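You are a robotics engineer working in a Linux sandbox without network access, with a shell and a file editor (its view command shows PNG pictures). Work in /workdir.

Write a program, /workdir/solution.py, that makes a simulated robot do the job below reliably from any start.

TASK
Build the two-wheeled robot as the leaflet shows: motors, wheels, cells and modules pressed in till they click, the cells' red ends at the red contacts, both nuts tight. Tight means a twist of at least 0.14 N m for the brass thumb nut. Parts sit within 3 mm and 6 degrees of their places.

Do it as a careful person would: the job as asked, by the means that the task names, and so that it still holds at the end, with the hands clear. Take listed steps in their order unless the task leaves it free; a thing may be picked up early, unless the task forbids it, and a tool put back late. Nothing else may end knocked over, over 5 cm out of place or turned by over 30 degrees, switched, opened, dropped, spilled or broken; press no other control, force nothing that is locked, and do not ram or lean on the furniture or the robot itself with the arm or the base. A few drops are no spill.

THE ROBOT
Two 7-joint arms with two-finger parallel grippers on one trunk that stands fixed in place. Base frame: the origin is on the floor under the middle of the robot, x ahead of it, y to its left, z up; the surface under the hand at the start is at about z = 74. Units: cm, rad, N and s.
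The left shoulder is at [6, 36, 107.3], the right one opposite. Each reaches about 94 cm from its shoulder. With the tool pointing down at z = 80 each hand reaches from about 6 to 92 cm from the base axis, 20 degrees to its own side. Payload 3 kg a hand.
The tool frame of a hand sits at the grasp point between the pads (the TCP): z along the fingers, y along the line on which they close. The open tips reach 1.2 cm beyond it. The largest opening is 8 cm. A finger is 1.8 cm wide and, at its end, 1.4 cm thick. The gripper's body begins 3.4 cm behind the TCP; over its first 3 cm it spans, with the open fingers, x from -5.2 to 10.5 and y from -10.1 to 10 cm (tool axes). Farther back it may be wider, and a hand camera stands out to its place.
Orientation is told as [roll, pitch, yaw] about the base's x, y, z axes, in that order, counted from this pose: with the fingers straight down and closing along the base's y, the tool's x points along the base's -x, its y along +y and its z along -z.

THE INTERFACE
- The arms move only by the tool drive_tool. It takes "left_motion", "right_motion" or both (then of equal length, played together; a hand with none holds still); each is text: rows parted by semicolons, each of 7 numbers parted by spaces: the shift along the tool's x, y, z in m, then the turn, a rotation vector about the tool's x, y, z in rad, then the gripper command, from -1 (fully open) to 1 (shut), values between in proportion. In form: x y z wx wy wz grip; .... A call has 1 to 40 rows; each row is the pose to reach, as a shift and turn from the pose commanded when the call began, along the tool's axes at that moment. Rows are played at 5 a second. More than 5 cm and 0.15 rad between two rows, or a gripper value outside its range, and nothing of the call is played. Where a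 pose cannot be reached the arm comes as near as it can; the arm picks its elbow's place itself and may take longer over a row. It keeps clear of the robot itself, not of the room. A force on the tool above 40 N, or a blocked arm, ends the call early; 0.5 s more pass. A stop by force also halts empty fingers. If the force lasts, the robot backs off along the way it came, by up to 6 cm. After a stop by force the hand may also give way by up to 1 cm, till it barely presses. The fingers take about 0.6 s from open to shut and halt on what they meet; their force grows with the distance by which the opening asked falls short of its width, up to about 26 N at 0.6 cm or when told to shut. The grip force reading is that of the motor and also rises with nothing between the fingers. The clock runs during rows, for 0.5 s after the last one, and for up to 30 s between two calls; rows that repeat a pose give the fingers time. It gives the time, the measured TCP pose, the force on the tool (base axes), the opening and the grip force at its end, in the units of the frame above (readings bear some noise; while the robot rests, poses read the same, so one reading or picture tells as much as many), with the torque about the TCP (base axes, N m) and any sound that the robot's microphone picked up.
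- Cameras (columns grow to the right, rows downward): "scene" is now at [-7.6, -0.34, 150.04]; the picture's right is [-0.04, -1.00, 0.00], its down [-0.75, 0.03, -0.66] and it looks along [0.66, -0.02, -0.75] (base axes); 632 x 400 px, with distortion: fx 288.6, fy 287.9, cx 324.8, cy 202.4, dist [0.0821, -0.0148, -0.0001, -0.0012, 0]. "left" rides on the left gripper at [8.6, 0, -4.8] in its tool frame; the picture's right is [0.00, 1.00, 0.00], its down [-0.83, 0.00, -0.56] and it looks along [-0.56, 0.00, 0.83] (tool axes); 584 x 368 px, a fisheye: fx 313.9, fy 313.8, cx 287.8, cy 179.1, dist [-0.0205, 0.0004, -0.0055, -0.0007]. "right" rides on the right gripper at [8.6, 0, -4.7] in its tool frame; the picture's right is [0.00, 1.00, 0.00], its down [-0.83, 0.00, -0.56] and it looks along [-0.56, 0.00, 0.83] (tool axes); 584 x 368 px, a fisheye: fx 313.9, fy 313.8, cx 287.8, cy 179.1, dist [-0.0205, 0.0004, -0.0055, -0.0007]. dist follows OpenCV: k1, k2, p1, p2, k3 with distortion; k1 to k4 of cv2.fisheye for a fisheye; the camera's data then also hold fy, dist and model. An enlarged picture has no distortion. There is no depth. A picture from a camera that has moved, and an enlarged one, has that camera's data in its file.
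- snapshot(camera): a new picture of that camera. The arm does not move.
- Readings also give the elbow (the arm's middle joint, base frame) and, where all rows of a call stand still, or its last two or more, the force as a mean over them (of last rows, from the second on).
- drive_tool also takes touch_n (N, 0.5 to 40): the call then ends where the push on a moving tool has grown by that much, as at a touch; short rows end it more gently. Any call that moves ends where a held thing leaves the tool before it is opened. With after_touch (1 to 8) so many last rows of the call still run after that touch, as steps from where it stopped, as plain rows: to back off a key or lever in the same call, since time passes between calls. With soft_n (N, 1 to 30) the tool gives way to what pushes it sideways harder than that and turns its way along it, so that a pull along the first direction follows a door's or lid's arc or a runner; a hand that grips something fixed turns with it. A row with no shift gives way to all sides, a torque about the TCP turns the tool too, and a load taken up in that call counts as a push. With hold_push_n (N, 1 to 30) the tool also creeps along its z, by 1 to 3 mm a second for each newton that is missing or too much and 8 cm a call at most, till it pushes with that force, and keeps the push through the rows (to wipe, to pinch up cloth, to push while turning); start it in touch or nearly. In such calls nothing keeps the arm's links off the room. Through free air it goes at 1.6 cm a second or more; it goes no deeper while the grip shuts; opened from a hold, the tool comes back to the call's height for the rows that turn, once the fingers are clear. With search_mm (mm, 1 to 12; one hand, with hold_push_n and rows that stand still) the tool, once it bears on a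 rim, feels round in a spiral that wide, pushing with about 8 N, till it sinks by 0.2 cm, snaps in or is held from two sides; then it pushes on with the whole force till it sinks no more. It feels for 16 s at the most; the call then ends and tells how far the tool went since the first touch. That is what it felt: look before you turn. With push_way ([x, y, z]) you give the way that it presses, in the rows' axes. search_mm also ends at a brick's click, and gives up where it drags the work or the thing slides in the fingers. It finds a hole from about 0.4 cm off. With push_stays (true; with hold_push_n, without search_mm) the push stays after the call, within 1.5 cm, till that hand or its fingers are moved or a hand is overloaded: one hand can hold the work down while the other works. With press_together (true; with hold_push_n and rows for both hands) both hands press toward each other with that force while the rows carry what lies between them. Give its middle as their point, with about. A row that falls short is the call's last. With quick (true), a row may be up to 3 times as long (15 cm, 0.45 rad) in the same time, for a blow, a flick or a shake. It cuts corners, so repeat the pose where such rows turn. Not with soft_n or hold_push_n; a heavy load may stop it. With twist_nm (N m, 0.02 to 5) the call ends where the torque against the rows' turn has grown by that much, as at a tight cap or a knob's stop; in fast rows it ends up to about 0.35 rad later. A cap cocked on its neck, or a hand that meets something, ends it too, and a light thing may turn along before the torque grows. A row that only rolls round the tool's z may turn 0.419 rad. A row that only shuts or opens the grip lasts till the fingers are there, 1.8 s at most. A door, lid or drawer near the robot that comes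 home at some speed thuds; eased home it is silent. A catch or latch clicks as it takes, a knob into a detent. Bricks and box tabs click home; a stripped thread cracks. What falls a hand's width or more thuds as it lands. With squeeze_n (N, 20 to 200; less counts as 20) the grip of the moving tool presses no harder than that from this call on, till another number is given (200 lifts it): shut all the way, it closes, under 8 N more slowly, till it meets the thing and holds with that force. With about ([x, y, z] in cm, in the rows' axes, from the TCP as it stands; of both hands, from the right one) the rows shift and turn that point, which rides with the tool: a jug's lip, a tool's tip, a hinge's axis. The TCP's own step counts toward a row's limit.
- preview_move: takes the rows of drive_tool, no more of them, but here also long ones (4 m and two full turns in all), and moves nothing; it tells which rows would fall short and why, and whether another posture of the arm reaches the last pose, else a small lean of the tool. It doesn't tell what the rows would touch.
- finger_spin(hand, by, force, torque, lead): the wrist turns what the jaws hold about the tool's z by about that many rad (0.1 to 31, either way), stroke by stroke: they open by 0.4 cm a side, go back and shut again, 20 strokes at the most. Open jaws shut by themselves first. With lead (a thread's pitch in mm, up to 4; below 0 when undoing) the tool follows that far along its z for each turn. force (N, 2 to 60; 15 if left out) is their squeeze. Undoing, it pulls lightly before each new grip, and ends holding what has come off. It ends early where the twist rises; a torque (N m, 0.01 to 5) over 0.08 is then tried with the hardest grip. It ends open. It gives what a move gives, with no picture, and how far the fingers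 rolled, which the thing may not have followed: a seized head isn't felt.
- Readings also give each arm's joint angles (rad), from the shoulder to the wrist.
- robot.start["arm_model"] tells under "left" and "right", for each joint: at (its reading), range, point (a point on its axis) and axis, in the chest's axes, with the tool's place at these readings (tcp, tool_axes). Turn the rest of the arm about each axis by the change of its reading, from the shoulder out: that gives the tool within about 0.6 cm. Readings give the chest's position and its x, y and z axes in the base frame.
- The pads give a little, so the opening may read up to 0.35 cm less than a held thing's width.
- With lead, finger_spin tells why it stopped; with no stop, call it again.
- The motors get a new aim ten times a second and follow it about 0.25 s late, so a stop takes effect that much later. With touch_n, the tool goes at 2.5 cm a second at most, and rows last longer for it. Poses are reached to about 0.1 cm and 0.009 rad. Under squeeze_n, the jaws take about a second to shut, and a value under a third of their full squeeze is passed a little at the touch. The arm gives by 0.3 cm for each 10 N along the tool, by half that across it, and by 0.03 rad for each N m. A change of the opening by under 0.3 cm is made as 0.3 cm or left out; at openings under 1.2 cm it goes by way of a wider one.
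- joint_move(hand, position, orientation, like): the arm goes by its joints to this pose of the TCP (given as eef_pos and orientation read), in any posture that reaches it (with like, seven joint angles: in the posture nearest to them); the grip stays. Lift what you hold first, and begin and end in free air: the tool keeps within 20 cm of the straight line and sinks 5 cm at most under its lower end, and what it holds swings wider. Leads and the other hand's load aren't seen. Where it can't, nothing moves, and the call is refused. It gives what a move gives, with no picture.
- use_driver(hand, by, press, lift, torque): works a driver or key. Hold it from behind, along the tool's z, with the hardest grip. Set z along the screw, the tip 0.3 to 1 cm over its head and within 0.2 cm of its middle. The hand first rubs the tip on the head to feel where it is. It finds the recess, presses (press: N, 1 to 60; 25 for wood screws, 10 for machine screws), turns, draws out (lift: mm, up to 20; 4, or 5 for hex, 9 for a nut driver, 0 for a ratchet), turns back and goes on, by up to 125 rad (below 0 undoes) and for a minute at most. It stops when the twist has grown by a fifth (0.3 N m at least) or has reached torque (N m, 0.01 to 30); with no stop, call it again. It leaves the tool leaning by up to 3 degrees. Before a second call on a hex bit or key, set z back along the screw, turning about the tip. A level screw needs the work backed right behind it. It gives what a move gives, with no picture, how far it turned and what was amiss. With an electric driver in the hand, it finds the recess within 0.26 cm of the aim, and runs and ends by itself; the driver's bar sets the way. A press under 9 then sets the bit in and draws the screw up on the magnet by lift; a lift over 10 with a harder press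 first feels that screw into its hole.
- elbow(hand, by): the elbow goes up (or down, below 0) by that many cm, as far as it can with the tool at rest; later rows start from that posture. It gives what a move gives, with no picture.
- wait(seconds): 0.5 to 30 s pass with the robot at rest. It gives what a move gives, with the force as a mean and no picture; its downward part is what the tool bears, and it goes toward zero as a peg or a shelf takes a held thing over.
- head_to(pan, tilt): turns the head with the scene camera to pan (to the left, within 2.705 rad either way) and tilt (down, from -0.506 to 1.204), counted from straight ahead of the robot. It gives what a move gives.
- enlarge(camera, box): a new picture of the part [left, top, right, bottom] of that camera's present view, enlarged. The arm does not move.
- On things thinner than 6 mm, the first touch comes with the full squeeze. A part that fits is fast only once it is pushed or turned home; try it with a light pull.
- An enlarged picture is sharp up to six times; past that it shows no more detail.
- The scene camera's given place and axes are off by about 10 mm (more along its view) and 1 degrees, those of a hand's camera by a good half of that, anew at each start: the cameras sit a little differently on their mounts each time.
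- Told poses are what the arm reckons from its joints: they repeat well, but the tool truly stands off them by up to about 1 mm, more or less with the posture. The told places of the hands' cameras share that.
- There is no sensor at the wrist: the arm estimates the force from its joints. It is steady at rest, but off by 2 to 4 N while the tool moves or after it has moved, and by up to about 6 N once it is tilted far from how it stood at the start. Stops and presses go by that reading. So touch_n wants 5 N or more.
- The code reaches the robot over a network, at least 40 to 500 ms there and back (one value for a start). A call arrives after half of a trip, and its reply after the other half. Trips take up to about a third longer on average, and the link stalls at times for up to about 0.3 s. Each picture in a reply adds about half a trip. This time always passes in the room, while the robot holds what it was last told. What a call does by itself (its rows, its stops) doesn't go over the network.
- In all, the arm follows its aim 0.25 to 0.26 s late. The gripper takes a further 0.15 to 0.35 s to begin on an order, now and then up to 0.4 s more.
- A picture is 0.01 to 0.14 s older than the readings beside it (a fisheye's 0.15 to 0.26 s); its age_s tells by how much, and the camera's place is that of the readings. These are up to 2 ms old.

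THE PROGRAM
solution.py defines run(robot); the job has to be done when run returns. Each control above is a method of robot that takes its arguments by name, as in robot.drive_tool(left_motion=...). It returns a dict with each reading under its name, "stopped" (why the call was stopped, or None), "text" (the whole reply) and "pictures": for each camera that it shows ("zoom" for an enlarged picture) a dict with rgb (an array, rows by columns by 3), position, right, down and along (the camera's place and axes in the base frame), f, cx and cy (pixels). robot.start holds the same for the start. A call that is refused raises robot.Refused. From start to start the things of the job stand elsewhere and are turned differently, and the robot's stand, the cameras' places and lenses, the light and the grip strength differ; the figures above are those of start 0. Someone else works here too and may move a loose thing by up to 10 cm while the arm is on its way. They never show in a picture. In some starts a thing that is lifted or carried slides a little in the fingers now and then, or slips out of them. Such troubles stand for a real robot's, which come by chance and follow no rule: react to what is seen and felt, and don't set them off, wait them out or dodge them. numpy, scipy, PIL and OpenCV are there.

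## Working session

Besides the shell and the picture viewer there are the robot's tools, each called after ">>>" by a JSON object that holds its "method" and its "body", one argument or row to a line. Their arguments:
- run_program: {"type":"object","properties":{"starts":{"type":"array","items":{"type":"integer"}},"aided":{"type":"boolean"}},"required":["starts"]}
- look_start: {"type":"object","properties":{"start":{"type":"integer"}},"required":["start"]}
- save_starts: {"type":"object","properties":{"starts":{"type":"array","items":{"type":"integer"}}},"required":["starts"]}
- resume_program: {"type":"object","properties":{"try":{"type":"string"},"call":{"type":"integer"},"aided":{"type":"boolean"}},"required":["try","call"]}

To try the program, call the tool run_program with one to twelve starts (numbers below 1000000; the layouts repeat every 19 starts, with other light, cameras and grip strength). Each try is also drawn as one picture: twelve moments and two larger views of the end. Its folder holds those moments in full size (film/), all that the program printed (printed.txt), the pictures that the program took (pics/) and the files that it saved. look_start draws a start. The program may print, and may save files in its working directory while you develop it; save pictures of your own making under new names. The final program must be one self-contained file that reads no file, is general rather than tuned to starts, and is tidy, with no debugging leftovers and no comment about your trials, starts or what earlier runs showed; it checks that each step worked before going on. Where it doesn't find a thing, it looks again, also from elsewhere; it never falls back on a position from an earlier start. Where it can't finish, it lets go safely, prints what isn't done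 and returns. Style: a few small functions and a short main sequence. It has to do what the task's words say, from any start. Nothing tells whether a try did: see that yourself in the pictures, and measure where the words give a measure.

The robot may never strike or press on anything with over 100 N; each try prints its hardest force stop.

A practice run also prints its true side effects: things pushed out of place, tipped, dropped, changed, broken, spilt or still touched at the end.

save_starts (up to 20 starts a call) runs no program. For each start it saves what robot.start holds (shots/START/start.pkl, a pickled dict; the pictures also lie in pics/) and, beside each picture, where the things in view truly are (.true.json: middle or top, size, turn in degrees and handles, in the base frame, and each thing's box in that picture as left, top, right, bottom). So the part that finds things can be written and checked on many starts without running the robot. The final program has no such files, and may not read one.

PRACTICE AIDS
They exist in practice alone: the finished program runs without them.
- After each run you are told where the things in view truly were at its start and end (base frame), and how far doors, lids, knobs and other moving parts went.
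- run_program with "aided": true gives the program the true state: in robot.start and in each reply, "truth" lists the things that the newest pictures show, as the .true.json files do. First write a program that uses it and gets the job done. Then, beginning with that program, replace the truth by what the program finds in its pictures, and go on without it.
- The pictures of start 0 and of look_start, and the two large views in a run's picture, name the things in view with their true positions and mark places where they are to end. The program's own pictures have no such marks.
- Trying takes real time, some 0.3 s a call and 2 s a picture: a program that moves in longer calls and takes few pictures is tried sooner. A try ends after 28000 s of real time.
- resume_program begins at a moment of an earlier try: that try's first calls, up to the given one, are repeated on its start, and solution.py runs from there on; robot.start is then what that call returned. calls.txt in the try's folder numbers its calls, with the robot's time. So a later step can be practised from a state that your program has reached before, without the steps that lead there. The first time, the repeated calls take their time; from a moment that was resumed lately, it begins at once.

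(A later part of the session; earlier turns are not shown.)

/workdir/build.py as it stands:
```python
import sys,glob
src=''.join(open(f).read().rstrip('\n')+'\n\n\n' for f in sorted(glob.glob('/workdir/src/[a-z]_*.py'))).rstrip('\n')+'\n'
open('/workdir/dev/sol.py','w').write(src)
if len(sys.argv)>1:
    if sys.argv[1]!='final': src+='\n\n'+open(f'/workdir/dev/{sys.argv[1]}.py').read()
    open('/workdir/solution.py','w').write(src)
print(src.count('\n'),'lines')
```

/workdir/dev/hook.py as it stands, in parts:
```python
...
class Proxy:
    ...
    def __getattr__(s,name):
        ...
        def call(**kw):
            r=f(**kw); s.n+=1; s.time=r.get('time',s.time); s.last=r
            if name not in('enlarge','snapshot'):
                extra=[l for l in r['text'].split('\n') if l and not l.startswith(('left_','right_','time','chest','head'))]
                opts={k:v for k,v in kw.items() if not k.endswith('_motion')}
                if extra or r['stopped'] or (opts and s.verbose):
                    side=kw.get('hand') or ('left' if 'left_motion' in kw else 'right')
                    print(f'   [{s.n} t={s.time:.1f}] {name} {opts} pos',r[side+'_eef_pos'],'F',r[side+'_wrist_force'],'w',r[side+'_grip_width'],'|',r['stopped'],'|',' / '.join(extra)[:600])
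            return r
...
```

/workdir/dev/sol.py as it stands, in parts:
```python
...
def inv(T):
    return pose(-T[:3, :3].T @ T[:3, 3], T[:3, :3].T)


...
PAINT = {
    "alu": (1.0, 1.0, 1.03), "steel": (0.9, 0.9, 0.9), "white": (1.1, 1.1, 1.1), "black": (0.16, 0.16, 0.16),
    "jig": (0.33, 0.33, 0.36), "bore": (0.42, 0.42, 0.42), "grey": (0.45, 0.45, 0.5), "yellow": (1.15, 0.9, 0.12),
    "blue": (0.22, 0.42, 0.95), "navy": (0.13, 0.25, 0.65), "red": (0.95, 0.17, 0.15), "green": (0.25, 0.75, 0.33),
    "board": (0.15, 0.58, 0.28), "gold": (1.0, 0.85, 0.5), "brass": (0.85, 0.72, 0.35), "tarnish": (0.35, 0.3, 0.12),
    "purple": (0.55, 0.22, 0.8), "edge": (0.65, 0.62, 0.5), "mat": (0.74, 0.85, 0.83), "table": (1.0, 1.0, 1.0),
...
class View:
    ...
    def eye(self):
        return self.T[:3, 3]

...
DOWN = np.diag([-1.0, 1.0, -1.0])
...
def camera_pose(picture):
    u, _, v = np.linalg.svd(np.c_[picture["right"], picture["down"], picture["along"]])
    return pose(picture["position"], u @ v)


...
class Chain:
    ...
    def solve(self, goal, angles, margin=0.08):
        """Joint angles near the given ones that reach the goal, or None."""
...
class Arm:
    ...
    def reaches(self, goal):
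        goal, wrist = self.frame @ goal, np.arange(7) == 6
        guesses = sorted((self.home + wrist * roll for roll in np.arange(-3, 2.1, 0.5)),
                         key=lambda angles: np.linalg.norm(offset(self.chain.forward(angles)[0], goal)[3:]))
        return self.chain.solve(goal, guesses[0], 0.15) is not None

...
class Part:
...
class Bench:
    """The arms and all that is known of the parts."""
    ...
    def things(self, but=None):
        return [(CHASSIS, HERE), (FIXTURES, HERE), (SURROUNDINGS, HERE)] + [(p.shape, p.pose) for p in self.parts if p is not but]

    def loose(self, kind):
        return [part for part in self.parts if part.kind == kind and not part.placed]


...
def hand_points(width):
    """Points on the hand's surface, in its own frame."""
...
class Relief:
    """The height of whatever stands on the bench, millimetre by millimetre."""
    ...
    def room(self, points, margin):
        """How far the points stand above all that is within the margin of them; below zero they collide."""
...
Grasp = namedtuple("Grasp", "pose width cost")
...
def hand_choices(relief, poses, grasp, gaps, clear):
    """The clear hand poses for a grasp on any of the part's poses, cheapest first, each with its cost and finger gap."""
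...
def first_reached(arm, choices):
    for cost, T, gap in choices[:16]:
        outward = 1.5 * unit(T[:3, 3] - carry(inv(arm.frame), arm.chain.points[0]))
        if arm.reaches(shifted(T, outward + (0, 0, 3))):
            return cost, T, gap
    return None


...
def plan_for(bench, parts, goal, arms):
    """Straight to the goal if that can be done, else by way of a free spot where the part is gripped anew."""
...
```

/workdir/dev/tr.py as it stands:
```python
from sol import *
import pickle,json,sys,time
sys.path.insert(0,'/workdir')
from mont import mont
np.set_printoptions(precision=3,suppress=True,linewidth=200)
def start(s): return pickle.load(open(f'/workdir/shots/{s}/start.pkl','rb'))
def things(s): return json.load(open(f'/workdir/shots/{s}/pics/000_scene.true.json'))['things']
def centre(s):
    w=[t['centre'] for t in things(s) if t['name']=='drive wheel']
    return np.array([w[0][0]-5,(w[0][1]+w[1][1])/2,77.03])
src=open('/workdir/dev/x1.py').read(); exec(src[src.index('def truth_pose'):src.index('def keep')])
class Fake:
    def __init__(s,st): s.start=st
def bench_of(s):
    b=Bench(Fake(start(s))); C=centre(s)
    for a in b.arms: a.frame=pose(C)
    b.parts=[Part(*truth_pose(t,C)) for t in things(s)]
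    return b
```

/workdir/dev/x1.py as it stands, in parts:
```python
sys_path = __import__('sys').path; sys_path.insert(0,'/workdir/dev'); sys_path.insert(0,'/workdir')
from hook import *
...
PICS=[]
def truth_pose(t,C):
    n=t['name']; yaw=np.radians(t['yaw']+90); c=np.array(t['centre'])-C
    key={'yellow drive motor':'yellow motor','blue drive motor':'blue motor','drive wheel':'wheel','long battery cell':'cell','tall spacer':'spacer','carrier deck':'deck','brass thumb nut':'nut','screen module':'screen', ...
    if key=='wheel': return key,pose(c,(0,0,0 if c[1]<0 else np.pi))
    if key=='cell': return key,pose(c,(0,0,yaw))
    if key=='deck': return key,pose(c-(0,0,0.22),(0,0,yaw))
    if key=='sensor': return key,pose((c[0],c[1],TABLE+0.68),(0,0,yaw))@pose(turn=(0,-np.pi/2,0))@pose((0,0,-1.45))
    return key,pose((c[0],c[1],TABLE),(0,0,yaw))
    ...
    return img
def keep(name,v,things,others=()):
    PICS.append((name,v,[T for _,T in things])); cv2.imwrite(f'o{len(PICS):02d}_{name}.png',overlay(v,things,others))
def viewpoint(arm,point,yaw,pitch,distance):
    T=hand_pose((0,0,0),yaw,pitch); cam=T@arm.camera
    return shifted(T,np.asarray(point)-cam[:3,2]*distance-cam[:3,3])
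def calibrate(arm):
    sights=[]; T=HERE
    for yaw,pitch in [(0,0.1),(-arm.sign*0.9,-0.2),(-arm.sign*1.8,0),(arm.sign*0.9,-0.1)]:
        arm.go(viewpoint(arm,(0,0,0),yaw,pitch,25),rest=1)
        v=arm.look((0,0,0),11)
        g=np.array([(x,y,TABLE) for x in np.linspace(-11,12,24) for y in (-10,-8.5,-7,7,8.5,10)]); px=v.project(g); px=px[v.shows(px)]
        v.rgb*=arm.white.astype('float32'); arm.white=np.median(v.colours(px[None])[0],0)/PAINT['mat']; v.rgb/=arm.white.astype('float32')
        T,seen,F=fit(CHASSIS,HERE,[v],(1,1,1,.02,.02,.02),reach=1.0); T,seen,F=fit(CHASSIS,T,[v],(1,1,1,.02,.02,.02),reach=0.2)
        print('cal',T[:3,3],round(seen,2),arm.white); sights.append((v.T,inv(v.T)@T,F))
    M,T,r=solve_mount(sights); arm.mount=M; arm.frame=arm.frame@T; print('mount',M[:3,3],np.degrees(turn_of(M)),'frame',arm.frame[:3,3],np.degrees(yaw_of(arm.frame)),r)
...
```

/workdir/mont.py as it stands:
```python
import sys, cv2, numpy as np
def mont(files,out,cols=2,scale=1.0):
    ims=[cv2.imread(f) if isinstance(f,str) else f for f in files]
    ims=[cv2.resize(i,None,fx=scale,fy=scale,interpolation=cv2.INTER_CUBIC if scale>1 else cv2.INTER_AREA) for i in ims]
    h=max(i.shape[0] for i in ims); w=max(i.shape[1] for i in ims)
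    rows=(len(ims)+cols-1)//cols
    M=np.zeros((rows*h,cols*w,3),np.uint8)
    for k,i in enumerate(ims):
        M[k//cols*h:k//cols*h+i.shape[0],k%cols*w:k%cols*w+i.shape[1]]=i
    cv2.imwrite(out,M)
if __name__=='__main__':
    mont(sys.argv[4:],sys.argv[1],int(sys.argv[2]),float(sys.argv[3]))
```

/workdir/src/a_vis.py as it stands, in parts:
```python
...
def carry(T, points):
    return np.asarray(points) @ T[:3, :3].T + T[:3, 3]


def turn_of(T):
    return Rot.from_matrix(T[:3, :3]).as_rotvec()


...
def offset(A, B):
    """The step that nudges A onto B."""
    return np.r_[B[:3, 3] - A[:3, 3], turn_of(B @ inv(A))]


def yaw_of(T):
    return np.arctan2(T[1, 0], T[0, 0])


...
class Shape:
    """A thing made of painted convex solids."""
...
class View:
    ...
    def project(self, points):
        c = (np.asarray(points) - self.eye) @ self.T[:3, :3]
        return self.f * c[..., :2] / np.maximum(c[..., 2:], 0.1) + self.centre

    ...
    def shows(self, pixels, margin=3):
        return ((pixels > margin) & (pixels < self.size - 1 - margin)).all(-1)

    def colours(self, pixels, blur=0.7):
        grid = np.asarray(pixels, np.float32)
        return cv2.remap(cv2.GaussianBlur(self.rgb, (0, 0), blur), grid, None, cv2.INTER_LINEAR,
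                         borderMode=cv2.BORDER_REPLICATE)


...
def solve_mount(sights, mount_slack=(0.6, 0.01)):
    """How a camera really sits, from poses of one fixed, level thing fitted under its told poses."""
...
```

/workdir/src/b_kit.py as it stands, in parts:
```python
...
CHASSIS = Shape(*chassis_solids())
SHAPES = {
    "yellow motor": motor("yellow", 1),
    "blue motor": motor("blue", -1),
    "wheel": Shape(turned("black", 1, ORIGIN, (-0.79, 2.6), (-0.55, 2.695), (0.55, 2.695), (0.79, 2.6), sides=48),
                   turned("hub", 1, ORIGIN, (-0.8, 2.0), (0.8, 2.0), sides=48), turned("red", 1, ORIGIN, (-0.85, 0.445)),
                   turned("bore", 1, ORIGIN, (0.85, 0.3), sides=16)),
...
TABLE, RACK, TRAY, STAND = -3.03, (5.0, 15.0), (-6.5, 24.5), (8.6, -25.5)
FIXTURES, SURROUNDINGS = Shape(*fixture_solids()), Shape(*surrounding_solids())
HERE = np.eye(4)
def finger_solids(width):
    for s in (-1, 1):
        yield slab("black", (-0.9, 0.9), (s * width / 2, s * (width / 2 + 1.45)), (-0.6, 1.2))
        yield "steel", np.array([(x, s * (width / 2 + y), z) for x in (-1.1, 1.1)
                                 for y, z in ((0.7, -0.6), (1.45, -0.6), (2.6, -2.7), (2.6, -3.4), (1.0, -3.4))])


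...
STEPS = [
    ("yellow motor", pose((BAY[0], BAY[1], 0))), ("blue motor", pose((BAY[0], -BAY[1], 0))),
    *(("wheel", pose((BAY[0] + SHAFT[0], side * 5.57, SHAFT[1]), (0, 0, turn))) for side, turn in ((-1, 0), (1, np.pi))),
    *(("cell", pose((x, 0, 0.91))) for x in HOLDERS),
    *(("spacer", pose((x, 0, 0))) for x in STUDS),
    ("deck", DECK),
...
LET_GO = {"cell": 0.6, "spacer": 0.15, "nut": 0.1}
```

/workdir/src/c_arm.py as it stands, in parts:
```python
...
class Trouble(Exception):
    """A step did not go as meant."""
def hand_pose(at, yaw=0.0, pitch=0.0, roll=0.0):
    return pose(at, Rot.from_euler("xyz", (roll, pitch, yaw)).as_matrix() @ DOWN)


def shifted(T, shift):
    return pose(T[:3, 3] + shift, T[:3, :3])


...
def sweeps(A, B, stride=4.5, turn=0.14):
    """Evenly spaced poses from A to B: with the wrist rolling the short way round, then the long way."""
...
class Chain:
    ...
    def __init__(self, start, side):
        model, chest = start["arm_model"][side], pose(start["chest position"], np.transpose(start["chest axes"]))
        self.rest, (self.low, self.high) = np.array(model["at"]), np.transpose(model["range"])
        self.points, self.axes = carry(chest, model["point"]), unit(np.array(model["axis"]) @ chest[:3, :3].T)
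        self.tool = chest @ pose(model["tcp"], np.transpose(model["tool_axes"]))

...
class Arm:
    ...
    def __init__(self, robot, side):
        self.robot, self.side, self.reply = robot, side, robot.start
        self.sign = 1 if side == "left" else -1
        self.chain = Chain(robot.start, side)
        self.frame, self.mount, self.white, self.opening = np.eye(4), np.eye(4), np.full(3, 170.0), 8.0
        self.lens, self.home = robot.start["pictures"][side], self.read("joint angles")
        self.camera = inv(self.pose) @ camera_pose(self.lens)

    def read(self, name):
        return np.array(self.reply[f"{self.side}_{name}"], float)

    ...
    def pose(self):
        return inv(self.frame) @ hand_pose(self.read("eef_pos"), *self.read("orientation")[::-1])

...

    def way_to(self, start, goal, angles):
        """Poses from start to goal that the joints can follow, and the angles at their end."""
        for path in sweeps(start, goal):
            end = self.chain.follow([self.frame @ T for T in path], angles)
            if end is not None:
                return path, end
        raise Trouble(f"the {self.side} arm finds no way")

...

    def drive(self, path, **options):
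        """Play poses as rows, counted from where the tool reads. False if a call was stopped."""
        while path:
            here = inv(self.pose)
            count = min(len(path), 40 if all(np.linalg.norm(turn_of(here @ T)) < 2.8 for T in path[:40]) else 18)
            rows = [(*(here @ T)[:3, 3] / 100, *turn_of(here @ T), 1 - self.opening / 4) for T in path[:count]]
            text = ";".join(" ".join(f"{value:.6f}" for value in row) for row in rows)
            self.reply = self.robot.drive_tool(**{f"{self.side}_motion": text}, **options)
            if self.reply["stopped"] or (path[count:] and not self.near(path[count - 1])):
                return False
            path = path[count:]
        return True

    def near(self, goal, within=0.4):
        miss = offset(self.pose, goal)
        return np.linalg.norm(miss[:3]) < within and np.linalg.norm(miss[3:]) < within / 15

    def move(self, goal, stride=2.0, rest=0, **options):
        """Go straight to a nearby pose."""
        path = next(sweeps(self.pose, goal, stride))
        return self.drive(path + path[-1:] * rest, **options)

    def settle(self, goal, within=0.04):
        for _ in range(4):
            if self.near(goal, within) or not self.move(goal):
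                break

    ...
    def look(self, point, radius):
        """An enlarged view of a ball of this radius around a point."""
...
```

```bash
cd /workdir && cat > src/g_steps.py <<'E'
# ---------------------------------------------------------------- moving about

UP = np.array([0.0, 0.0, 1.0])


def at_height(T, z):
    return shifted(T, UP * (z - T[2, 3]))


def travel(bench, arm, goal, load=None, grip=None):
    """Up, across and down to a pose, as low as the things on the bench allow."""
    if bench.working not in (None, arm):
        park(bench, bench.working)
    bench.working = arm
    relief, start = Relief(bench.things(but=load)), arm.pose
    points = hand_points(8.0)[::2] if load is None else np.r_[hand_points(8.0)[::2], carry(inv(grip), load.shape.points)]
    level, routes = max(start[2, 3], goal[2, 3]), []
    for limit in (99, 8, 0):
        stops = [start, *(shifted(T, (limit - T[0, 3], 0, 0)) for T in (start, goal) if T[0, 3] > limit), goal]
        stops = [at_height(T, level) for T in stops]
        try:
            swept = np.concatenate([carry(T, points) for T in arm.route(stops)])
            lift = max(0, 1.2 - relief.room(swept, 1.0), TABLE + 4 - swept[:, 2].min())
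            stops = [at_height(T, level + lift) for T in stops] + [goal]
            routes.append((lift + 0.5 * len(stops), arm.route(stops)))
        except Trouble:
            continue
        if lift < 6:
            break
    if not routes:
        raise Trouble(f"the {arm.side} arm finds no way")
    arm.follow(min(routes, key=lambda route: route[0])[1])


def park(bench, arm):
    travel(bench, arm, inv(arm.frame) @ hand_pose((38, 45 * arm.sign, 105)))
    bench.working = None


def fingers(arm):
    return Shape(*finger_solids(float(arm.read("grip_width")))), arm.pose


def around(bench, arm, part, *also):
    """What may hide a part from the hand's camera, or stand behind it."""
    return [thing for thing in bench.things(but=part) if thing[0] not in (SURROUNDINGS, *also)] + [fingers(arm)]


# ---------------------------------------------------------------- taking and placing

def sight(bench, arm, part):
    """Measure a loose part from close by; False if it is not where it was thought to be."""
    view = arm.look(part.middle, part.shape.radius + 1.5)
    slack = (0.5, 0.5, 0.3, 0.1, 0.1, 0.1) if part.kind == "deck" else (0.5, 0.5, 0.03, 0.003, 0.003, 0.1)
    T, seen, _ = fit(part.shape, part.pose, [view], slack, 0.5, around(bench, arm, part))
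    if seen > 0.4:
        part.pose = T
    return seen > 0.4


def take(bench, plan):
    """Grip and lift the planned part. Returns the hand's pose in the part's frame, or None if the plan is out of date."""
    arm, part, planned = plan.arm, plan.part, plan.part.pose
    arm.opening = min(8, plan.grasp.width + 2 * plan.gap)
    travel(bench, arm, shifted(plan.pick, 5.5 * UP))
    if not sight(bench, arm, part):
        raise Trouble(f"the {part.kind} is not where it was")
    moved = offset(planned, part.pose)
    if np.linalg.norm(moved[:3]) > 0.4 or np.linalg.norm(moved[3:]) > 0.06 and part.kind != "deck":
        return None
    pick = part.pose @ inv(planned) @ plan.pick
    arm.move(shifted(pick, 2.5 * UP))
    if not arm.move(pick, 0.5, touch_n=10) and not arm.near(pick, 0.3):
        raise Trouble(f"the fingers met something at the {part.kind}")
    arm.settle(pick, 0.08)
    grip = inv(part.pose) @ arm.pose
    if abs(arm.grip(0) - plan.grasp.width + 0.1) > 0.3 or not arm.move(shifted(pick, 2.5 * UP), 0.6):
        raise Trouble(f"the {part.kind} was not gripped")
    return grip


def base_of(bench, part):
    """The thing that a part is mounted on, with its pose."""
    decks = [(p.shape, p.pose) for p in bench.parts if p.kind == "deck" and p.placed and p is not part]
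    return decks[0] if decks else (CHASSIS, HERE)


def measure(bench, arm, part, T, slack):
    """A part near T and the work under it, from one picture: the part's pose, the work's displacement, the share seen."""
    shape, base = base_of(bench, part)
    view, others = arm.look(carry(T, part.shape.middle), max(part.shape.radius + 1, 4.5)), around(bench, arm, part, shape)
    T, seen, _ = fit(part.shape, T, [view], slack, 0.3, others + [(shape, base)], arm.pose[:3, :3])
    found, _, _ = fit(shape, base, [view], (0.15, 0.15, 0.1, 0.003, 0.003, 0.005), 0.25, others + [(part.shape, T)])
    return T, found @ inv(base), seen


def way_in(kind, goal):
    return goal[:3, 1] if kind == "wheel" else -UP


def line_up(bench, plan, goal, grip):
    """Hold the part just outside its seat. Returns the hand's pose for the seated part."""
    arm, part = plan.arm, plan.part
    hover, shift = shifted(goal, -way_in(part.kind, goal) * (ENTRY.get(part.kind, 0.7) + 0.45)), HERE
    travel(bench, arm, shifted(hover @ grip, 1.5 * UP), part, grip)
    for _ in range(4):
        arm.settle(shift @ hover @ grip, 0.06)
        held, shift, seen = measure(bench, arm, part, arm.pose @ inv(grip), (0.1, 0.1, 0.1, 0.02, 0.03, 0.02))
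        grip, miss = inv(held) @ arm.pose, offset(held, shift @ hover)
        if np.linalg.norm(miss[:3]) < 0.2 and np.linalg.norm(miss[3:]) < 0.03:
            arm.settle(shift @ hover @ grip)
            return shift @ goal @ grip
    raise Trouble(f"the {part.kind} could not be lined up")


def push(arm, way, force, **options):
    arm.drive([arm.pose] * 10, hold_push_n=force, push_way=[float(v) for v in way @ arm.pose[:3, :3]], **options)


def slide_in(arm, end, way, beyond, force):
    """Go along the way until the part bears; where it meets a rim early, feel for the hole. Returns how short it is."""
    arm.move(shifted(end, beyond * way), 0.2, touch_n=8)
    if offset(arm.pose, end)[:3] @ way > 0.4:
        push(arm, way, force, search_mm=3)
    return offset(arm.pose, end)[:3] @ way


def let_go(arm, plan):
    arm.grip(plan.grasp.width + 0.5)
    arm.move(shifted(arm.pose, 3 * UP), 0.75)


def press(bench, part, goal):
    """Press a part home with the shut fingertips."""
    way, relief = way_in(part.kind, goal), Relief(bench.things(but=part))
    tips = [Grasp(hand_pose(PRESS_AT[part.kind], yaw), 0.0, 0) for yaw in np.radians((90, 270) if part.kind == "wheel" else range(0, 360, 90))]
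    choices = sorted((c for tip in tips for c in hand_choices(relief, goal[None], tip, (0,), 0.1)), key=lambda choice: choice[0])
    for arm in sorted(bench.arms, key=lambda arm: arm is not bench.working):
        choice = first_reached(arm, choices)
        if choice:
            arm.opening = 0
            travel(bench, arm, shifted(choice[1], -1.2 * way))
            arm.settle(shifted(choice[1], -1.0 * way))
            arm.move(shifted(choice[1], 0.4 * way), 0.25, touch_n=8)
            push(arm, way, 30)
            arm.move(shifted(choice[1], -1.0 * way), 0.5)
            return arm


def mount(bench, plan, grip, goal):
    arm, part = plan.arm, plan.part
    goal = shifted(plan.put, -UP * LET_GO.get(part.kind, 0))
    end, way = line_up(bench, plan, goal, grip), way_in(part.kind, goal)
    arm.clicks = 0
    if part.kind in ("cell", "spacer", "deck"):
        short = slide_in(arm, shifted(end, UP * LET_GO.get(part.kind, 0)), way, 0.0, 10)
    elif part.kind == "nut":
        arm.move(end, 0.15, touch_n=6)
        print("nut short", offset(arm.pose, end)[:3] @ way)
        for k in range(3):
            arm.reply = arm.robot.finger_spin(hand=arm.side, by=31, force=15, torque=0.2, lead=1.0)
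            print("nut short", offset(arm.pose, end)[:3] @ way)
            if "twist" in arm.reply["text"]:
                break
        short = 0
    else:
        short = slide_in(arm, end, way, 0.4, 30)
        if not arm.clicks:
            push(arm, way, 30)
    print(part.kind, "short", short, offset(arm.pose, end), "clicks", arm.clicks)
    let_go(arm, plan)
    part.pose = goal
    if part.kind in PRESS_AT and not arm.clicks:
        arm = press(bench, part, goal)
        print("pressed, clicks", arm.clicks)
        arm.opening = 4
        arm.move(shifted(arm.pose, 3 * UP), rest=3)
    T, shift, seen = measure(bench, arm, part, goal, (0.1, 0.1, 0.2, 0.03, 0.03, 0.03))
    print("check", part.kind, offset(shift @ goal, T) * [1, 1, 1, 57, 57, 57], round(seen, 2))
    part.placed = True
    if part.kind == "deck":
        part.pose = inv(shift) @ T


def set_down(bench, plan, grip):
    arm, part = plan.arm, plan.part
    travel(bench, arm, shifted(plan.put @ grip, 1.5 * UP), part, grip)
    arm.move(shifted(plan.put @ grip, -0.1 * UP), 0.2, touch_n=6)
    part.pose = plan.put
    let_go(arm, plan)


def do_step(bench, kind, goal):
    for _ in range(5):
        plan = plan_for(bench, bench.loose(kind), goal, bench.arms)
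        print("plan", kind, plan.arm.side, round(plan.cost, 1), plan.direct, plan.grasp.width, plan.gap)
        grip = take(bench, plan)
        if grip is not None and plan.direct:
            return mount(bench, plan, grip, goal)
        if grip is not None:
            set_down(bench, plan, grip)
E
cat >> src/b_kit.py <<'E'
ENTRY = {"wheel": 0.95, "cell": 1.5, "spacer": 3.8, "deck": 1.0}
PRESS_AT = {"yellow motor": (-0.3, 0, 3.4), "blue motor": (-0.3, 0, 3.4), "wheel": (0, -1.72, 0.3), "cell": (0, 0, 2.11), "screen": (0, 0, 2.41),
            "driver": (0, 0, 3.15), "buzzer": (0, 0, 3.0), "sensor": (0, 0, 4.1), "controller": (0, 0, 2.47)}
E
python - <<'E'
s=open('/workdir/src/c_arm.py').read()
a=s.index("    def way_to("); b=s.index("    def drive(")
s=s[:a]+'''    def route(self, stops):
        """Poses through the stops that the joints can follow, resting a moment at each."""
        path, angles = [self.pose], self.read("joint angles")
        for stop in stops:
            for leg in sweeps(path[-1], stop):
                end = self.chain.follow([self.frame @ T for T in leg], angles)
                if end is not None:
                    break
            else:
                raise Trouble(f"the {self.side} arm finds no way")
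            if np.abs(offset(path[-1], stop)).max() > 0.02:
                path, angles = path + leg + leg[-1:], end
        return path[1:] or path

    def follow(self, path):
        if not self.drive(path) or not self.near(path[-1], 0.8):
            raise Trouble(f"the {self.side} arm was held up")

'''+s[b:]
s=s.replace('''**options)
            if self.reply["stopped"]''','''**options)
            self.clicks += any(sound in self.reply["text"].partition("heard:")[2] for sound in ("snap", "click"))
            if self.reply["stopped"]''').replace("        self.lens, self.home =","        self.clicks = 0\n        self.lens, self.home =")
open('/workdir/src/c_arm.py','w').write(s)
s=open('/workdir/dev/hook.py').read()
s=s.replace("'time','chest','head'))]","'time','chest','head','left joints','right joints','stopped in'))]").replace("r['stopped'],'|'","(r['stopped'] or '')[:75],'|'").replace("opts={k:v for k,v in kw.items() if not k.endswith('_motion')}","opts={k:v for k,v in kw.items() if not k.endswith('_motion') and k!='push_way'}")
open('/workdir/dev/hook.py','w').write(s)
E
cat > dev/common.py <<'E'
sys_path = __import__('sys').path; sys_path.insert(0,'/workdir/dev'); sys_path.insert(0,'/workdir')
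from hook import *
_s=open('/workdir/dev/x1.py').read(); exec(_s[_s.index('def truth_pose'):_s.index('def keep')]); exec(_s[_s.index('def viewpoint'):_s.index('def calibrate')])
_fit=fit; FITS=[]
NAMES={id(v):k for k,v in SHAPES.items()}; NAMES[id(CHASSIS)]='chassis'
def fit(shape,guess,views,slack,reach=0.4,others=(),axes=np.eye(3),count=900):
    T,seen,F=_fit(shape,guess,views,slack,reach,others,axes,count)
    if LOGFIT[0]:
        n=NAMES.get(id(shape),'x'); print(f'     fit {n} call {ROBOT[0].n} #{len(FITS)}',offset(guess,T)*[1,1,1,57,57,57],round(seen,2))
        v=views[0]; FITS.append(dict(name=n,T=T,guess=guess,rgb=(v.rgb*128).clip(0,255).astype('uint8'),cam=v.T,f=v.f,c=v.centre,call=ROBOT[0].n,others=[(NAMES.get(id(s),'fix' if s is FIXTURES else float(2*np.abs(s.points[:,1]).min())),P) for s,P in others]))
    return T,seen,F
LOGFIT=[True]; ROBOT=[None]
KEYS=('frame','mount','white','opening','home','camera','lens')
def save(bench,k,tag):
    pickle.dump(dict(arms=[{n:getattr(a,n) for n in KEYS} for a in bench.arms],parts=[(p.kind,p.pose,p.placed) for p in bench.parts],working=bench.working and bench.working.side,k=k,model=MODEL[0]),open(f'/workdir/dev/st/{tag}_{k}.pkl','wb'))
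    print(f'SAVED before step {k} at call {bench.robot.n} t={bench.robot.time:.0f}')
MODEL=[None]
def load(robot,tag,k):
    S=pickle.load(open(f'/workdir/dev/st/{tag}_{k}.pkl','rb')); robot.start=dict(robot.start); MODEL[0]=S['model']
    robot.start['arm_model']=S['model']; robot.start['pictures']={s:a['lens'] for s,a in zip(('left','right'),S['arms'])}
    b=Bench(robot)
    for a,d in zip(b.arms,S['arms']):
        a.__dict__.update(d)
        if a.side==S['working']: b.working=a
    for kind,T,pl in S['parts']: b.parts.append(Part(kind,T)); b.parts[-1].placed=pl
    return b
E
cat > dev/x3.py <<'E'
exec(open('/workdir/dev/common.py').read())
exec(open('/workdir/dev/cfg.py').read())
def calibrate(bench,arm):
    sights=[]
    for yaw,pitch,d in [(0,0.45,24),(-arm.sign*0.9,-0.4,26),(-arm.sign*1.8,0.1,20),(arm.sign*0.9,-0.3,22),(0,-0.1,18)]:
        travel(bench,arm,viewpoint(arm,(0,0,0),yaw,pitch,d))
        v=arm.look((0,0,0),11)
        g=np.array([(x,y,TABLE) for x in np.linspace(-11,12,24) for y in (-10,-8.5,-7,7,8.5,10)]); px=v.project(g); px=px[v.shows(px)]
        v.rgb*=arm.white.astype('float32'); arm.white=np.median(v.colours(px[None])[0],0)/PAINT['mat']; v.rgb/=arm.white.astype('float32')
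        T,seen,F=_fit(CHASSIS,HERE,[v],(1,1,1,.02,.02,.02),reach=1.0); T,seen,F=_fit(CHASSIS,T,[v],(1,1,1,.02,.02,.02),reach=0.2)
        sights.append((v.T,inv(v.T)@T,F))
    M,T,r=solve_mount(sights); arm.mount=M; arm.frame=arm.frame@T; print('mount',M[:3,3],np.degrees(turn_of(M)),'frame',arm.frame[:3,3],np.degrees(yaw_of(arm.frame)),r,arm.white)
def run(robot):
    robot=ROBOT[0]=Proxy(robot); robot.n=CALL
    if FROM is None:
        MODEL[0]=robot.start['arm_model']; bench=Bench(robot)
        import json; th=json.load(open(f'/workdir/shots/{START}/pics/000_scene.true.json'))['things']; w=[t['centre'] for t in th if t['name']=='drive wheel']; C=np.array([w[0][0]-5,(w[0][1]+w[1][1])/2,77.03])
        bench.parts=[Part(*truth_pose(t,C)) for t in th]
        for a in bench.arms: a.frame=pose(C); park(bench,a)
        for a in bench.arms[::-1]: calibrate(bench,a)
    else: bench=load(robot,TAG,FROM)
    try:
        for k,(kind,goal) in enumerate(STEPS):
            if k<(FROM or 0): continue
            save(bench,k,TAG)
            if k>=UNTIL: break
            do_step(bench,kind,goal)
    finally: pickle.dump(FITS,open('fits.pkl','wb'))
E
mkdir -p dev/st; echo "START=0; TAG='a'; FROM=None; CALL=0; UNTIL=16" > dev/cfg.py; python build.py x3
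```

```text
1005 lines
```

>>> {"method": "run_program", "body": {
  "starts": [0]
}}

```text
start 0: the program crashed; ended at 6 s after 2 calls; force stops 0; side effects: none; picture: runs/008_start0/film.png
truly, at the start (base frame, cm): tall spacer middle [81.4, 1.0, 75.4], turned 143.0 degrees; tall spacer middle [52.0, 11.6, 75.4], turned -16.0 degrees; carrier deck middle [77.7, -19.6, 75.5], turned -90.0 degrees; yellow drive motor middle [56.1, 17.9, 75.1], turned -102.0 degrees; drive wheel middle [71.5, 19.0, 77.0], turned 90.0 degrees; blue drive motor middle [47.5, -0.9, 75.1], turned -11.0 degrees; drive wheel middle [71.5, -11.0, 77.0], turned 90.0 degrees; long battery cell middle [46.4, 24.1, 74.9], turned -146.0 degrees; long battery cell middle [78.1, 35.3, 74.9], turned 161.0 degrees; brass thumb nut middle [75.6, 25.7, 74.8], turned -127.0 degrees; brass thumb nut middle [84.7, 35.8, 74.8], turned 134.0 degrees; buzzer module middle [64.5, -10.5, 74.9], turned -103.0 degrees; main controller module middle [50.8, -21.5, 74.6], turned 14.0 degrees; motor driver module middle [58.3, -24.6, 75.0], turned -61.0 degrees; screen module middle [63.9, -21.7, 74.6], turned -90.0 degrees; distance sensor middle [79.7, -10.7, 74.8], turned -103.0 degrees
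truly, at the end (base frame, cm): tall spacer middle [81.4, 1.0, 75.4], turned 143.0 degrees; tall spacer middle [52.0, 11.6, 75.4], turned -16.0 degrees; carrier deck middle [77.7, -19.6, 75.5], turned -90.0 degrees; yellow drive motor middle [56.1, 17.9, 75.1], turned -102.0 degrees; drive wheel middle [71.5, 19.0, 77.0], turned 90.0 degrees; blue drive motor middle [47.5, -0.9, 75.1], turned -11.0 degrees; drive wheel middle [71.5, -11.0, 77.0], turned 90.0 degrees; long battery cell middle [46.4, 24.1, 74.9], turned -146.0 degrees; long battery cell middle [78.1, 35.3, 74.9], turned 161.0 degrees; brass thumb nut middle [75.6, 25.7, 74.8], turned -127.0 degrees; brass thumb nut middle [84.7, 35.8, 74.8], turned 134.0 degrees; buzzer module middle [64.5, -10.5, 74.9], turned -103.0 degrees; main controller module middle [50.8, -21.5, 74.6], turned 14.0 degrees; motor driver module middle [58.3, -24.6, 75.0], turned -61.0 degrees; screen module middle [63.9, -21.7, 74.6], turned -90.0 degrees; distance sensor middle [79.7, -10.7, 74.8], turned -103.0 degrees
Traceback (most recent call last):
  File "solution.py", line 997, in run
    for a in bench.arms[::-1]: calibrate(bench,a)
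                               ~~~~~~~~~^^^^^^^^^
  File "solution.py", line 983, in calibrate
    travel(bench,arm,viewpoint(arm,(0,0,0),yaw,pitch,d))
    ~~~~~~^^^^^^^^^^^^^^^^^^^^^^^^^^^^^^^^^^^^^^^^^^^^^^
  File "solution.py", line 805, in travel
    raise Trouble(f"the {arm.side} arm finds no way")
<run_path>.Trouble: the right arm finds no way
```

```bash
cd /workdir && python - <<'E'
s=open('dev/x3.py').read()
s=s.replace("""    for yaw,pitch,d in [(0,0.45,24),(-arm.sign*0.9,-0.4,26),(-arm.sign*1.8,0.1,20),(arm.sign*0.9,-0.3,22),(0,-0.1,18)]:
        travel(bench,arm,viewpoint(arm,(0,0,0),yaw,pitch,d))
""","""    for yaw,pitch,d in [(0.9,-0.3,24),(0,-0.45,26),(0,0.4,20),(-0.9,0.3,21),(-1.7,-0.3,24)]:
        P=[viewpoint(arm,(0,0,0),arm.sign*yaw,pitch*k,d) for k in (1,0.6,0.2,-0.2)]; P=[T for T in P if arm.reaches(shifted(T,(1,0,3)))]
        print(yaw,pitch,len(P))
        if not P: continue
        travel(bench,arm,P[0])
""")
open('dev/x3.py','w').write(s)
E
python build.py x3
```

```text
1008 lines
```

>>> {"method": "run_program", "body": {
  "starts": [0],
  "aided": true
}}

```text
start 0: the program crashed; ended at 77 s after 45 calls; force stops 1, the hardest at 45 N; side effects: rv chassis is still touched; rv motor left is still touched; picture: runs/009_start0/film.png
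truly, at the start (base frame, cm): tall spacer middle [81.4, 1.0, 75.4], turned 143.0 degrees; tall spacer middle [52.0, 11.6, 75.4], turned -16.0 degrees; carrier deck middle [77.7, -19.6, 75.5], turned -90.0 degrees; yellow drive motor middle [56.1, 17.9, 75.1], turned -102.0 degrees; drive wheel middle [71.5, 19.0, 77.0], turned 90.0 degrees; blue drive motor middle [47.5, -0.9, 75.1], turned -11.0 degrees; drive wheel middle [71.5, -11.0, 77.0], turned 90.0 degrees; long battery cell middle [46.4, 24.1, 74.9], turned -146.0 degrees; long battery cell middle [78.1, 35.3, 74.9], turned 161.0 degrees; brass thumb nut middle [75.6, 25.7, 74.8], turned -127.0 degrees; brass thumb nut middle [84.7, 35.8, 74.8], turned 134.0 degrees; buzzer module middle [64.5, -10.5, 74.9], turned -103.0 degrees; main controller module middle [50.8, -21.5, 74.6], turned 14.0 degrees; motor driver module middle [58.3, -24.6, 75.0], turned -61.0 degrees; screen module middle [63.9, -21.7, 74.6], turned -90.0 degrees; distance sensor middle [79.7, -10.7, 74.8], turned -103.0 degrees
truly, at the end (base frame, cm): tall spacer middle [81.4, 1.0, 75.4], turned 143.0 degrees; tall spacer middle [52.0, 11.6, 75.4], turned -16.0 degrees; carrier deck middle [77.7, -19.6, 75.5], turned -90.0 degrees; yellow drive motor middle [63.0, 6.6, 82.8], turned -86.0 degrees; drive wheel middle [71.5, 19.0, 77.0], turned 90.0 degrees; blue drive motor middle [47.5, -0.9, 75.1], turned -11.0 degrees; drive wheel middle [71.5, -11.0, 77.0], turned 90.0 degrees; long battery cell middle [46.4, 24.1, 74.9], turned -146.0 degrees; long battery cell middle [78.1, 35.3, 74.9], turned 161.0 degrees; brass thumb nut middle [75.6, 25.7, 74.8], turned -127.0 degrees; brass thumb nut middle [84.7, 35.8, 74.8], turned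 134.0 degrees; buzzer module middle [64.5, -10.5, 74.9], turned -103.0 degrees; main controller module middle [50.8, -21.5, 74.6], turned 14.0 degrees; motor driver module middle [58.3, -24.6, 75.0], turned -61.0 degrees; screen module middle [63.9, -21.7, 74.6], turned -90.0 degrees; distance sensor middle [79.7, -10.7, 74.8], turned -103.0 degrees
  0.333 -0.87 ] [-0.037 -0.271 -0.112] frame [66.483  4.002 77.087] -0.07452031378238541 0.44988441847379596 [172.307 168.114 164.827]
0.9 -0.3 4
0 -0.45 4
0 0.4 4
-0.9 0.3 4
-1.7 -0.3 4
mount [ 0.302  0.27  -1.49 ] [-0.047 -0.525  0.067] frame [66.382  4.042 77.243] -0.056583882549325386 0.6614161005393784 [156.746 150.361 146.87 ]
SAVED before step 0 at call 23 t=45
plan yellow motor left -0.7 True 1.9 0.6
     fit yellow motor call 25 #0 [ 0.076  0.025 -0.049  0.085  0.273  0.313] 0.7
   [27 t=52.7] drive_tool {'touch_n': 10} pos [55.76, 18.05, 76.31] F [0.4, -2.0, 1.1] w 3.07 |  | 
     fit yellow motor call 35 #1 [ 0.028 -0.058 -0.036 -0.175  0.476 -0.144] 0.54
     fit chassis call 35 #2 [-0.001  0.027  0.002 -0.023  0.039 -0.031] 0.7
   [40 t=67.3] drive_tool {'touch_n': 8} pos [64.17, 7.52, 79.45] F [-0.3, -1.9, 1.8] w 1.82 | stopped in row 7 (left hand): the force on the tool changed by as much as w | 
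   [41 t=69.9] drive_tool {'hold_push_n': 30} pos [64.16, 7.51, 79.32] F [-11.5, 6.8, 31.0] w 1.82 |  | heard: snap
yellow motor short 0.12907868880089923 [-0.043 -0.017  0.001  0.     0.001  0.004] clicks 1
     fit yellow motor call 44 #3 [-0.019  0.019 -0.021 -0.485  1.061 -0.146] 0.59
     fit chassis call 44 #4 [ 0.011  0.026 -0.034 -0.047  0.083 -0.055] 0.74
check yellow motor [-0.034 -0.009  0.013 -0.437  0.978 -0.091] 0.59
SAVED before step 1 at call 44 t=74
plan blue motor left 0.1 True 1.9 0.6
   [45 t=76.5] drive_tool {} pos [59.54, 5.57, 83.51] F [3.0, 0.7, -0.8] w 3.12 | stopped in row 7 (left hand): the force on the tool passed its limit at 45  | stops so far: 1, the hardest at 45 N
Traceback (most recent call last):
  File "solution.py", line 1007, in run
    do_step(bench,kind,goal)
    ~~~~~~~^^^^^^^^^^^^^^^^^
  File "solution.py", line 971, in do_step
    grip = take(bench, plan)
  File "solution.py", line 839, in take
    travel(bench, arm, shifted(plan.pick, 5.5 * UP))
    ~~~~~~^^^^^^^^^^^^^^^^^^^^^^^^^^^^^^^^^^^^^^^^^^
  File "solution.py", line 806, in travel
    arm.follow(min(routes, key=lambda route: route[0])[1])
    ~~~~~~~~~~^^^^^^^^^^^^^^^^^^^^^^^^^^^^^^^^^^^^^^^^^^^^
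  File "solution.py", line 553, in follow
    raise Trouble(f"the {self.side} arm was held up")
<run_path>.Trouble: the left arm was held up
```

View /workdir/runs/009_start0/film.png

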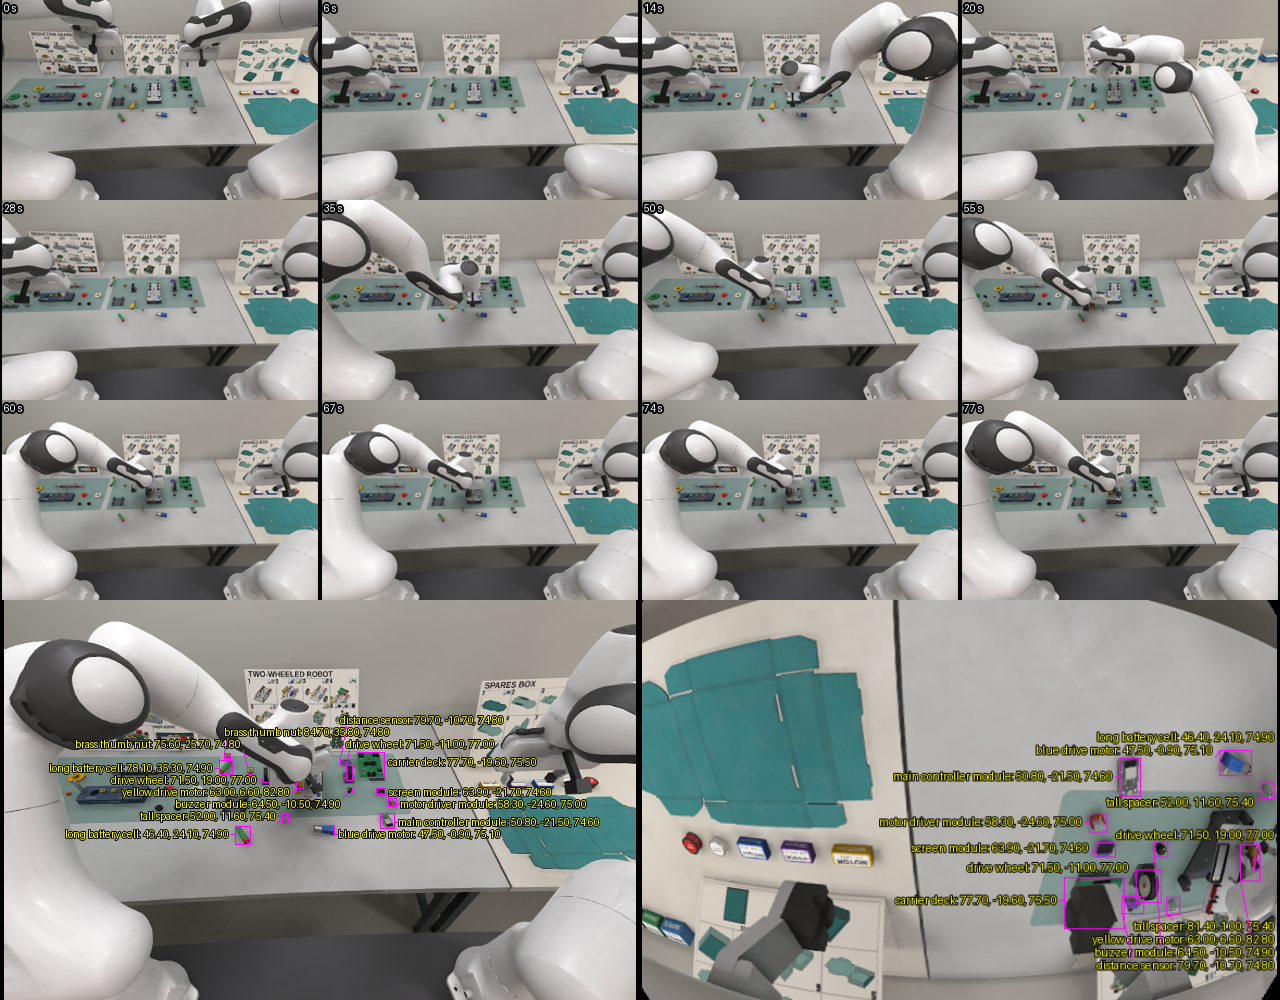

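```bash
cd /workdir; tail -5 runs/009_start0/calls.txt | cut -c1-1500; ls runs/009_start0/film
```

```text
41 69.9 s drive_tool
42 72.2 s drive_tool
43 73.6 s drive_tool
44 73.7 s enlarge
45 76.5 s drive_tool
00_0s.png
01_6s.png
02_14s.png
03_20s.png
04_28s.png
05_35s.png
06_50s.png
07_55s.png
08_60s.png
09_67s.png
10_74s.png
11_77s.png
```

```bash
cd /workdir; ls runs/009_start0/pics | tail -4; python - <<'E'
import cv2,glob
from mont import mont
a=[cv2.imread(f'runs/009_start0/film/{n}.png') for n in('10_74s','11_77s')]; print(a[0].shape)
h,w=a[0].shape[:2]
a=[cv2.resize(i[int(h*.25):int(h*.6),int(w*.36):int(w*.58)],(584,584),interpolation=cv2.INTER_CUBIC) for i in a]
mont([sorted(glob.glob('runs/009_start0/pics/*.png'))[-1]]+a,'v/a.png',3,0.8)
E
```

```text
044_zoom.json
044_zoom.png
055_zoom.json
055_zoom.png
(400, 640, 3)
```

View /workdir/v/a.png

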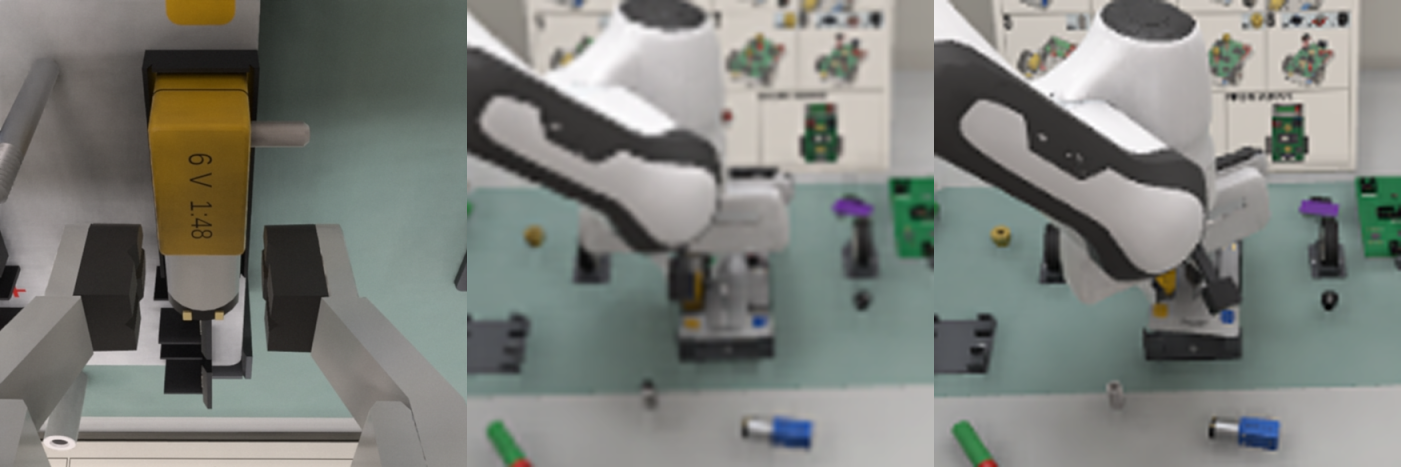

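```bash
cd /workdir; cat runs/009_start0/pics/055_zoom.json; echo; sed -n '/^def travel/,/^def park/p' src/g_steps.py | head -5; cd dev; python - <<'E'
from tr import *
S=pickle.load(open('st/a_1.pkl','rb')); b=bench_of(0)
for a,d in zip(b.arms,S['arms']): a.__dict__.update(d)
b.parts=[]
for kind,T,pl in S['parts']: b.parts.append(Part(kind,T)); b.parts[-1].placed=pl
L=b.arms[0]; b.working=L
j=json.load(open('../runs/009_start0/pics/055_zoom.json')); P=camera_pose(j)@inv(L.camera); print(P)
q=L.chain.solve(P,L.home); L.reply=dict(L.reply); L.reply['left_eef_pos']=P[:3,3]; L.reply['left_orientation']=Rot.from_matrix(P[:3,:3]@DOWN).as_euler('xyz'); L.reply['left_joint angles']=q
p=plan_for(b,b.loose('blue motor'),STEPS[1][1],b.arms)
L.follow=lambda path:[print(T[:3,3],np.degrees(yaw_of(T@pose(turn=DOWN)))) for T in path]
travel(b,L,shifted(p.pick,5.5*UP))
E
```

```text
{"position": [55.52, 7.47, 85.61], "right": [0.0012, 1.0, 0.0004], "down": [0.8226, -0.0012, 0.5686], "along": [0.5686, -0.0003, -0.8226], "f": 680.5, "cx": 261.9, "cy": 88.7, "age_s": 0.195}
def travel(bench, arm, goal, load=None, grip=None):
    """Up, across and down to a pose, as low as the things on the bench allow."""
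    if bench.working not in (None, arm):
        park(bench, bench.working)
    bench.working = arm
[[-1.     0.001  0.008 64.17 ]
 [ 0.001  1.     0.002  7.549]
 [-0.008  0.002 -1.    80.902]
 [ 0.     0.     0.     1.   ]]
[-2.216  3.506  4.57 ] -0.025189552588460985
[-2.216  3.506  4.57 ] -0.025189552588460985
[-3.902  2.626  4.57 ] 7.8775880286681295
[-5.588  1.746  4.57 ] 15.780273569748214
[-7.274  0.866  4.57 ] 23.68286673341917
[-8.96  -0.014  4.57 ] 31.585380136979413
[-10.646  -0.894   4.57 ] 39.487835131711016
[-12.332  -1.773   4.57 ] 47.39025688887768
[-14.018  -2.653   4.57 ] 55.29266952372223
[-15.704  -3.533   4.57 ] 63.195091939909304
[-17.39   -4.413   4.57 ] 71.09753494594196
[-19.076  -5.293   4.57 ] 79.00000000000001
[-19.076  -5.293   4.57 ] 79.00000000000001
```

```bash
cd /workdir; cat > dev/x4.py <<'E'
exec(open('/workdir/dev/common.py').read())
def run(robot):
    robot=ROBOT[0]=Proxy(robot,False); b=load(robot,'a',1); L=b.arms[0]; L.opening=0
    def sh(t): print(t,L.read('eef_pos'),L.read('wrist_force'),L.read('grip_width'),L.reply['time'])
    sh('start'); push(L,-UP,30); sh('push'); print(L.reply.keys()); print(L.reply['text'][-400:])
    L.reply=robot.wait(seconds=1); sh('wait')
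    L.drive([L.pose]*2); sh('still')
    for k in range(5): L.move(shifted(L.pose,0.1*UP)); sh('up .1')
    L.move(shifted(L.pose,-0.6*UP),0.15,touch_n=8); sh('touch')
    L.move(shifted(L.pose,-1.5*UP),0.1,touch_n=28); sh('touch 28')
    L.reply=robot.wait(seconds=1); sh('wait')
    L.grip(2.4); sh('open')
    for k in range(3): L.move(shifted(L.pose,0.5*UP)); sh('up .5')
E
python build.py x4
```

```text
990 lines
```

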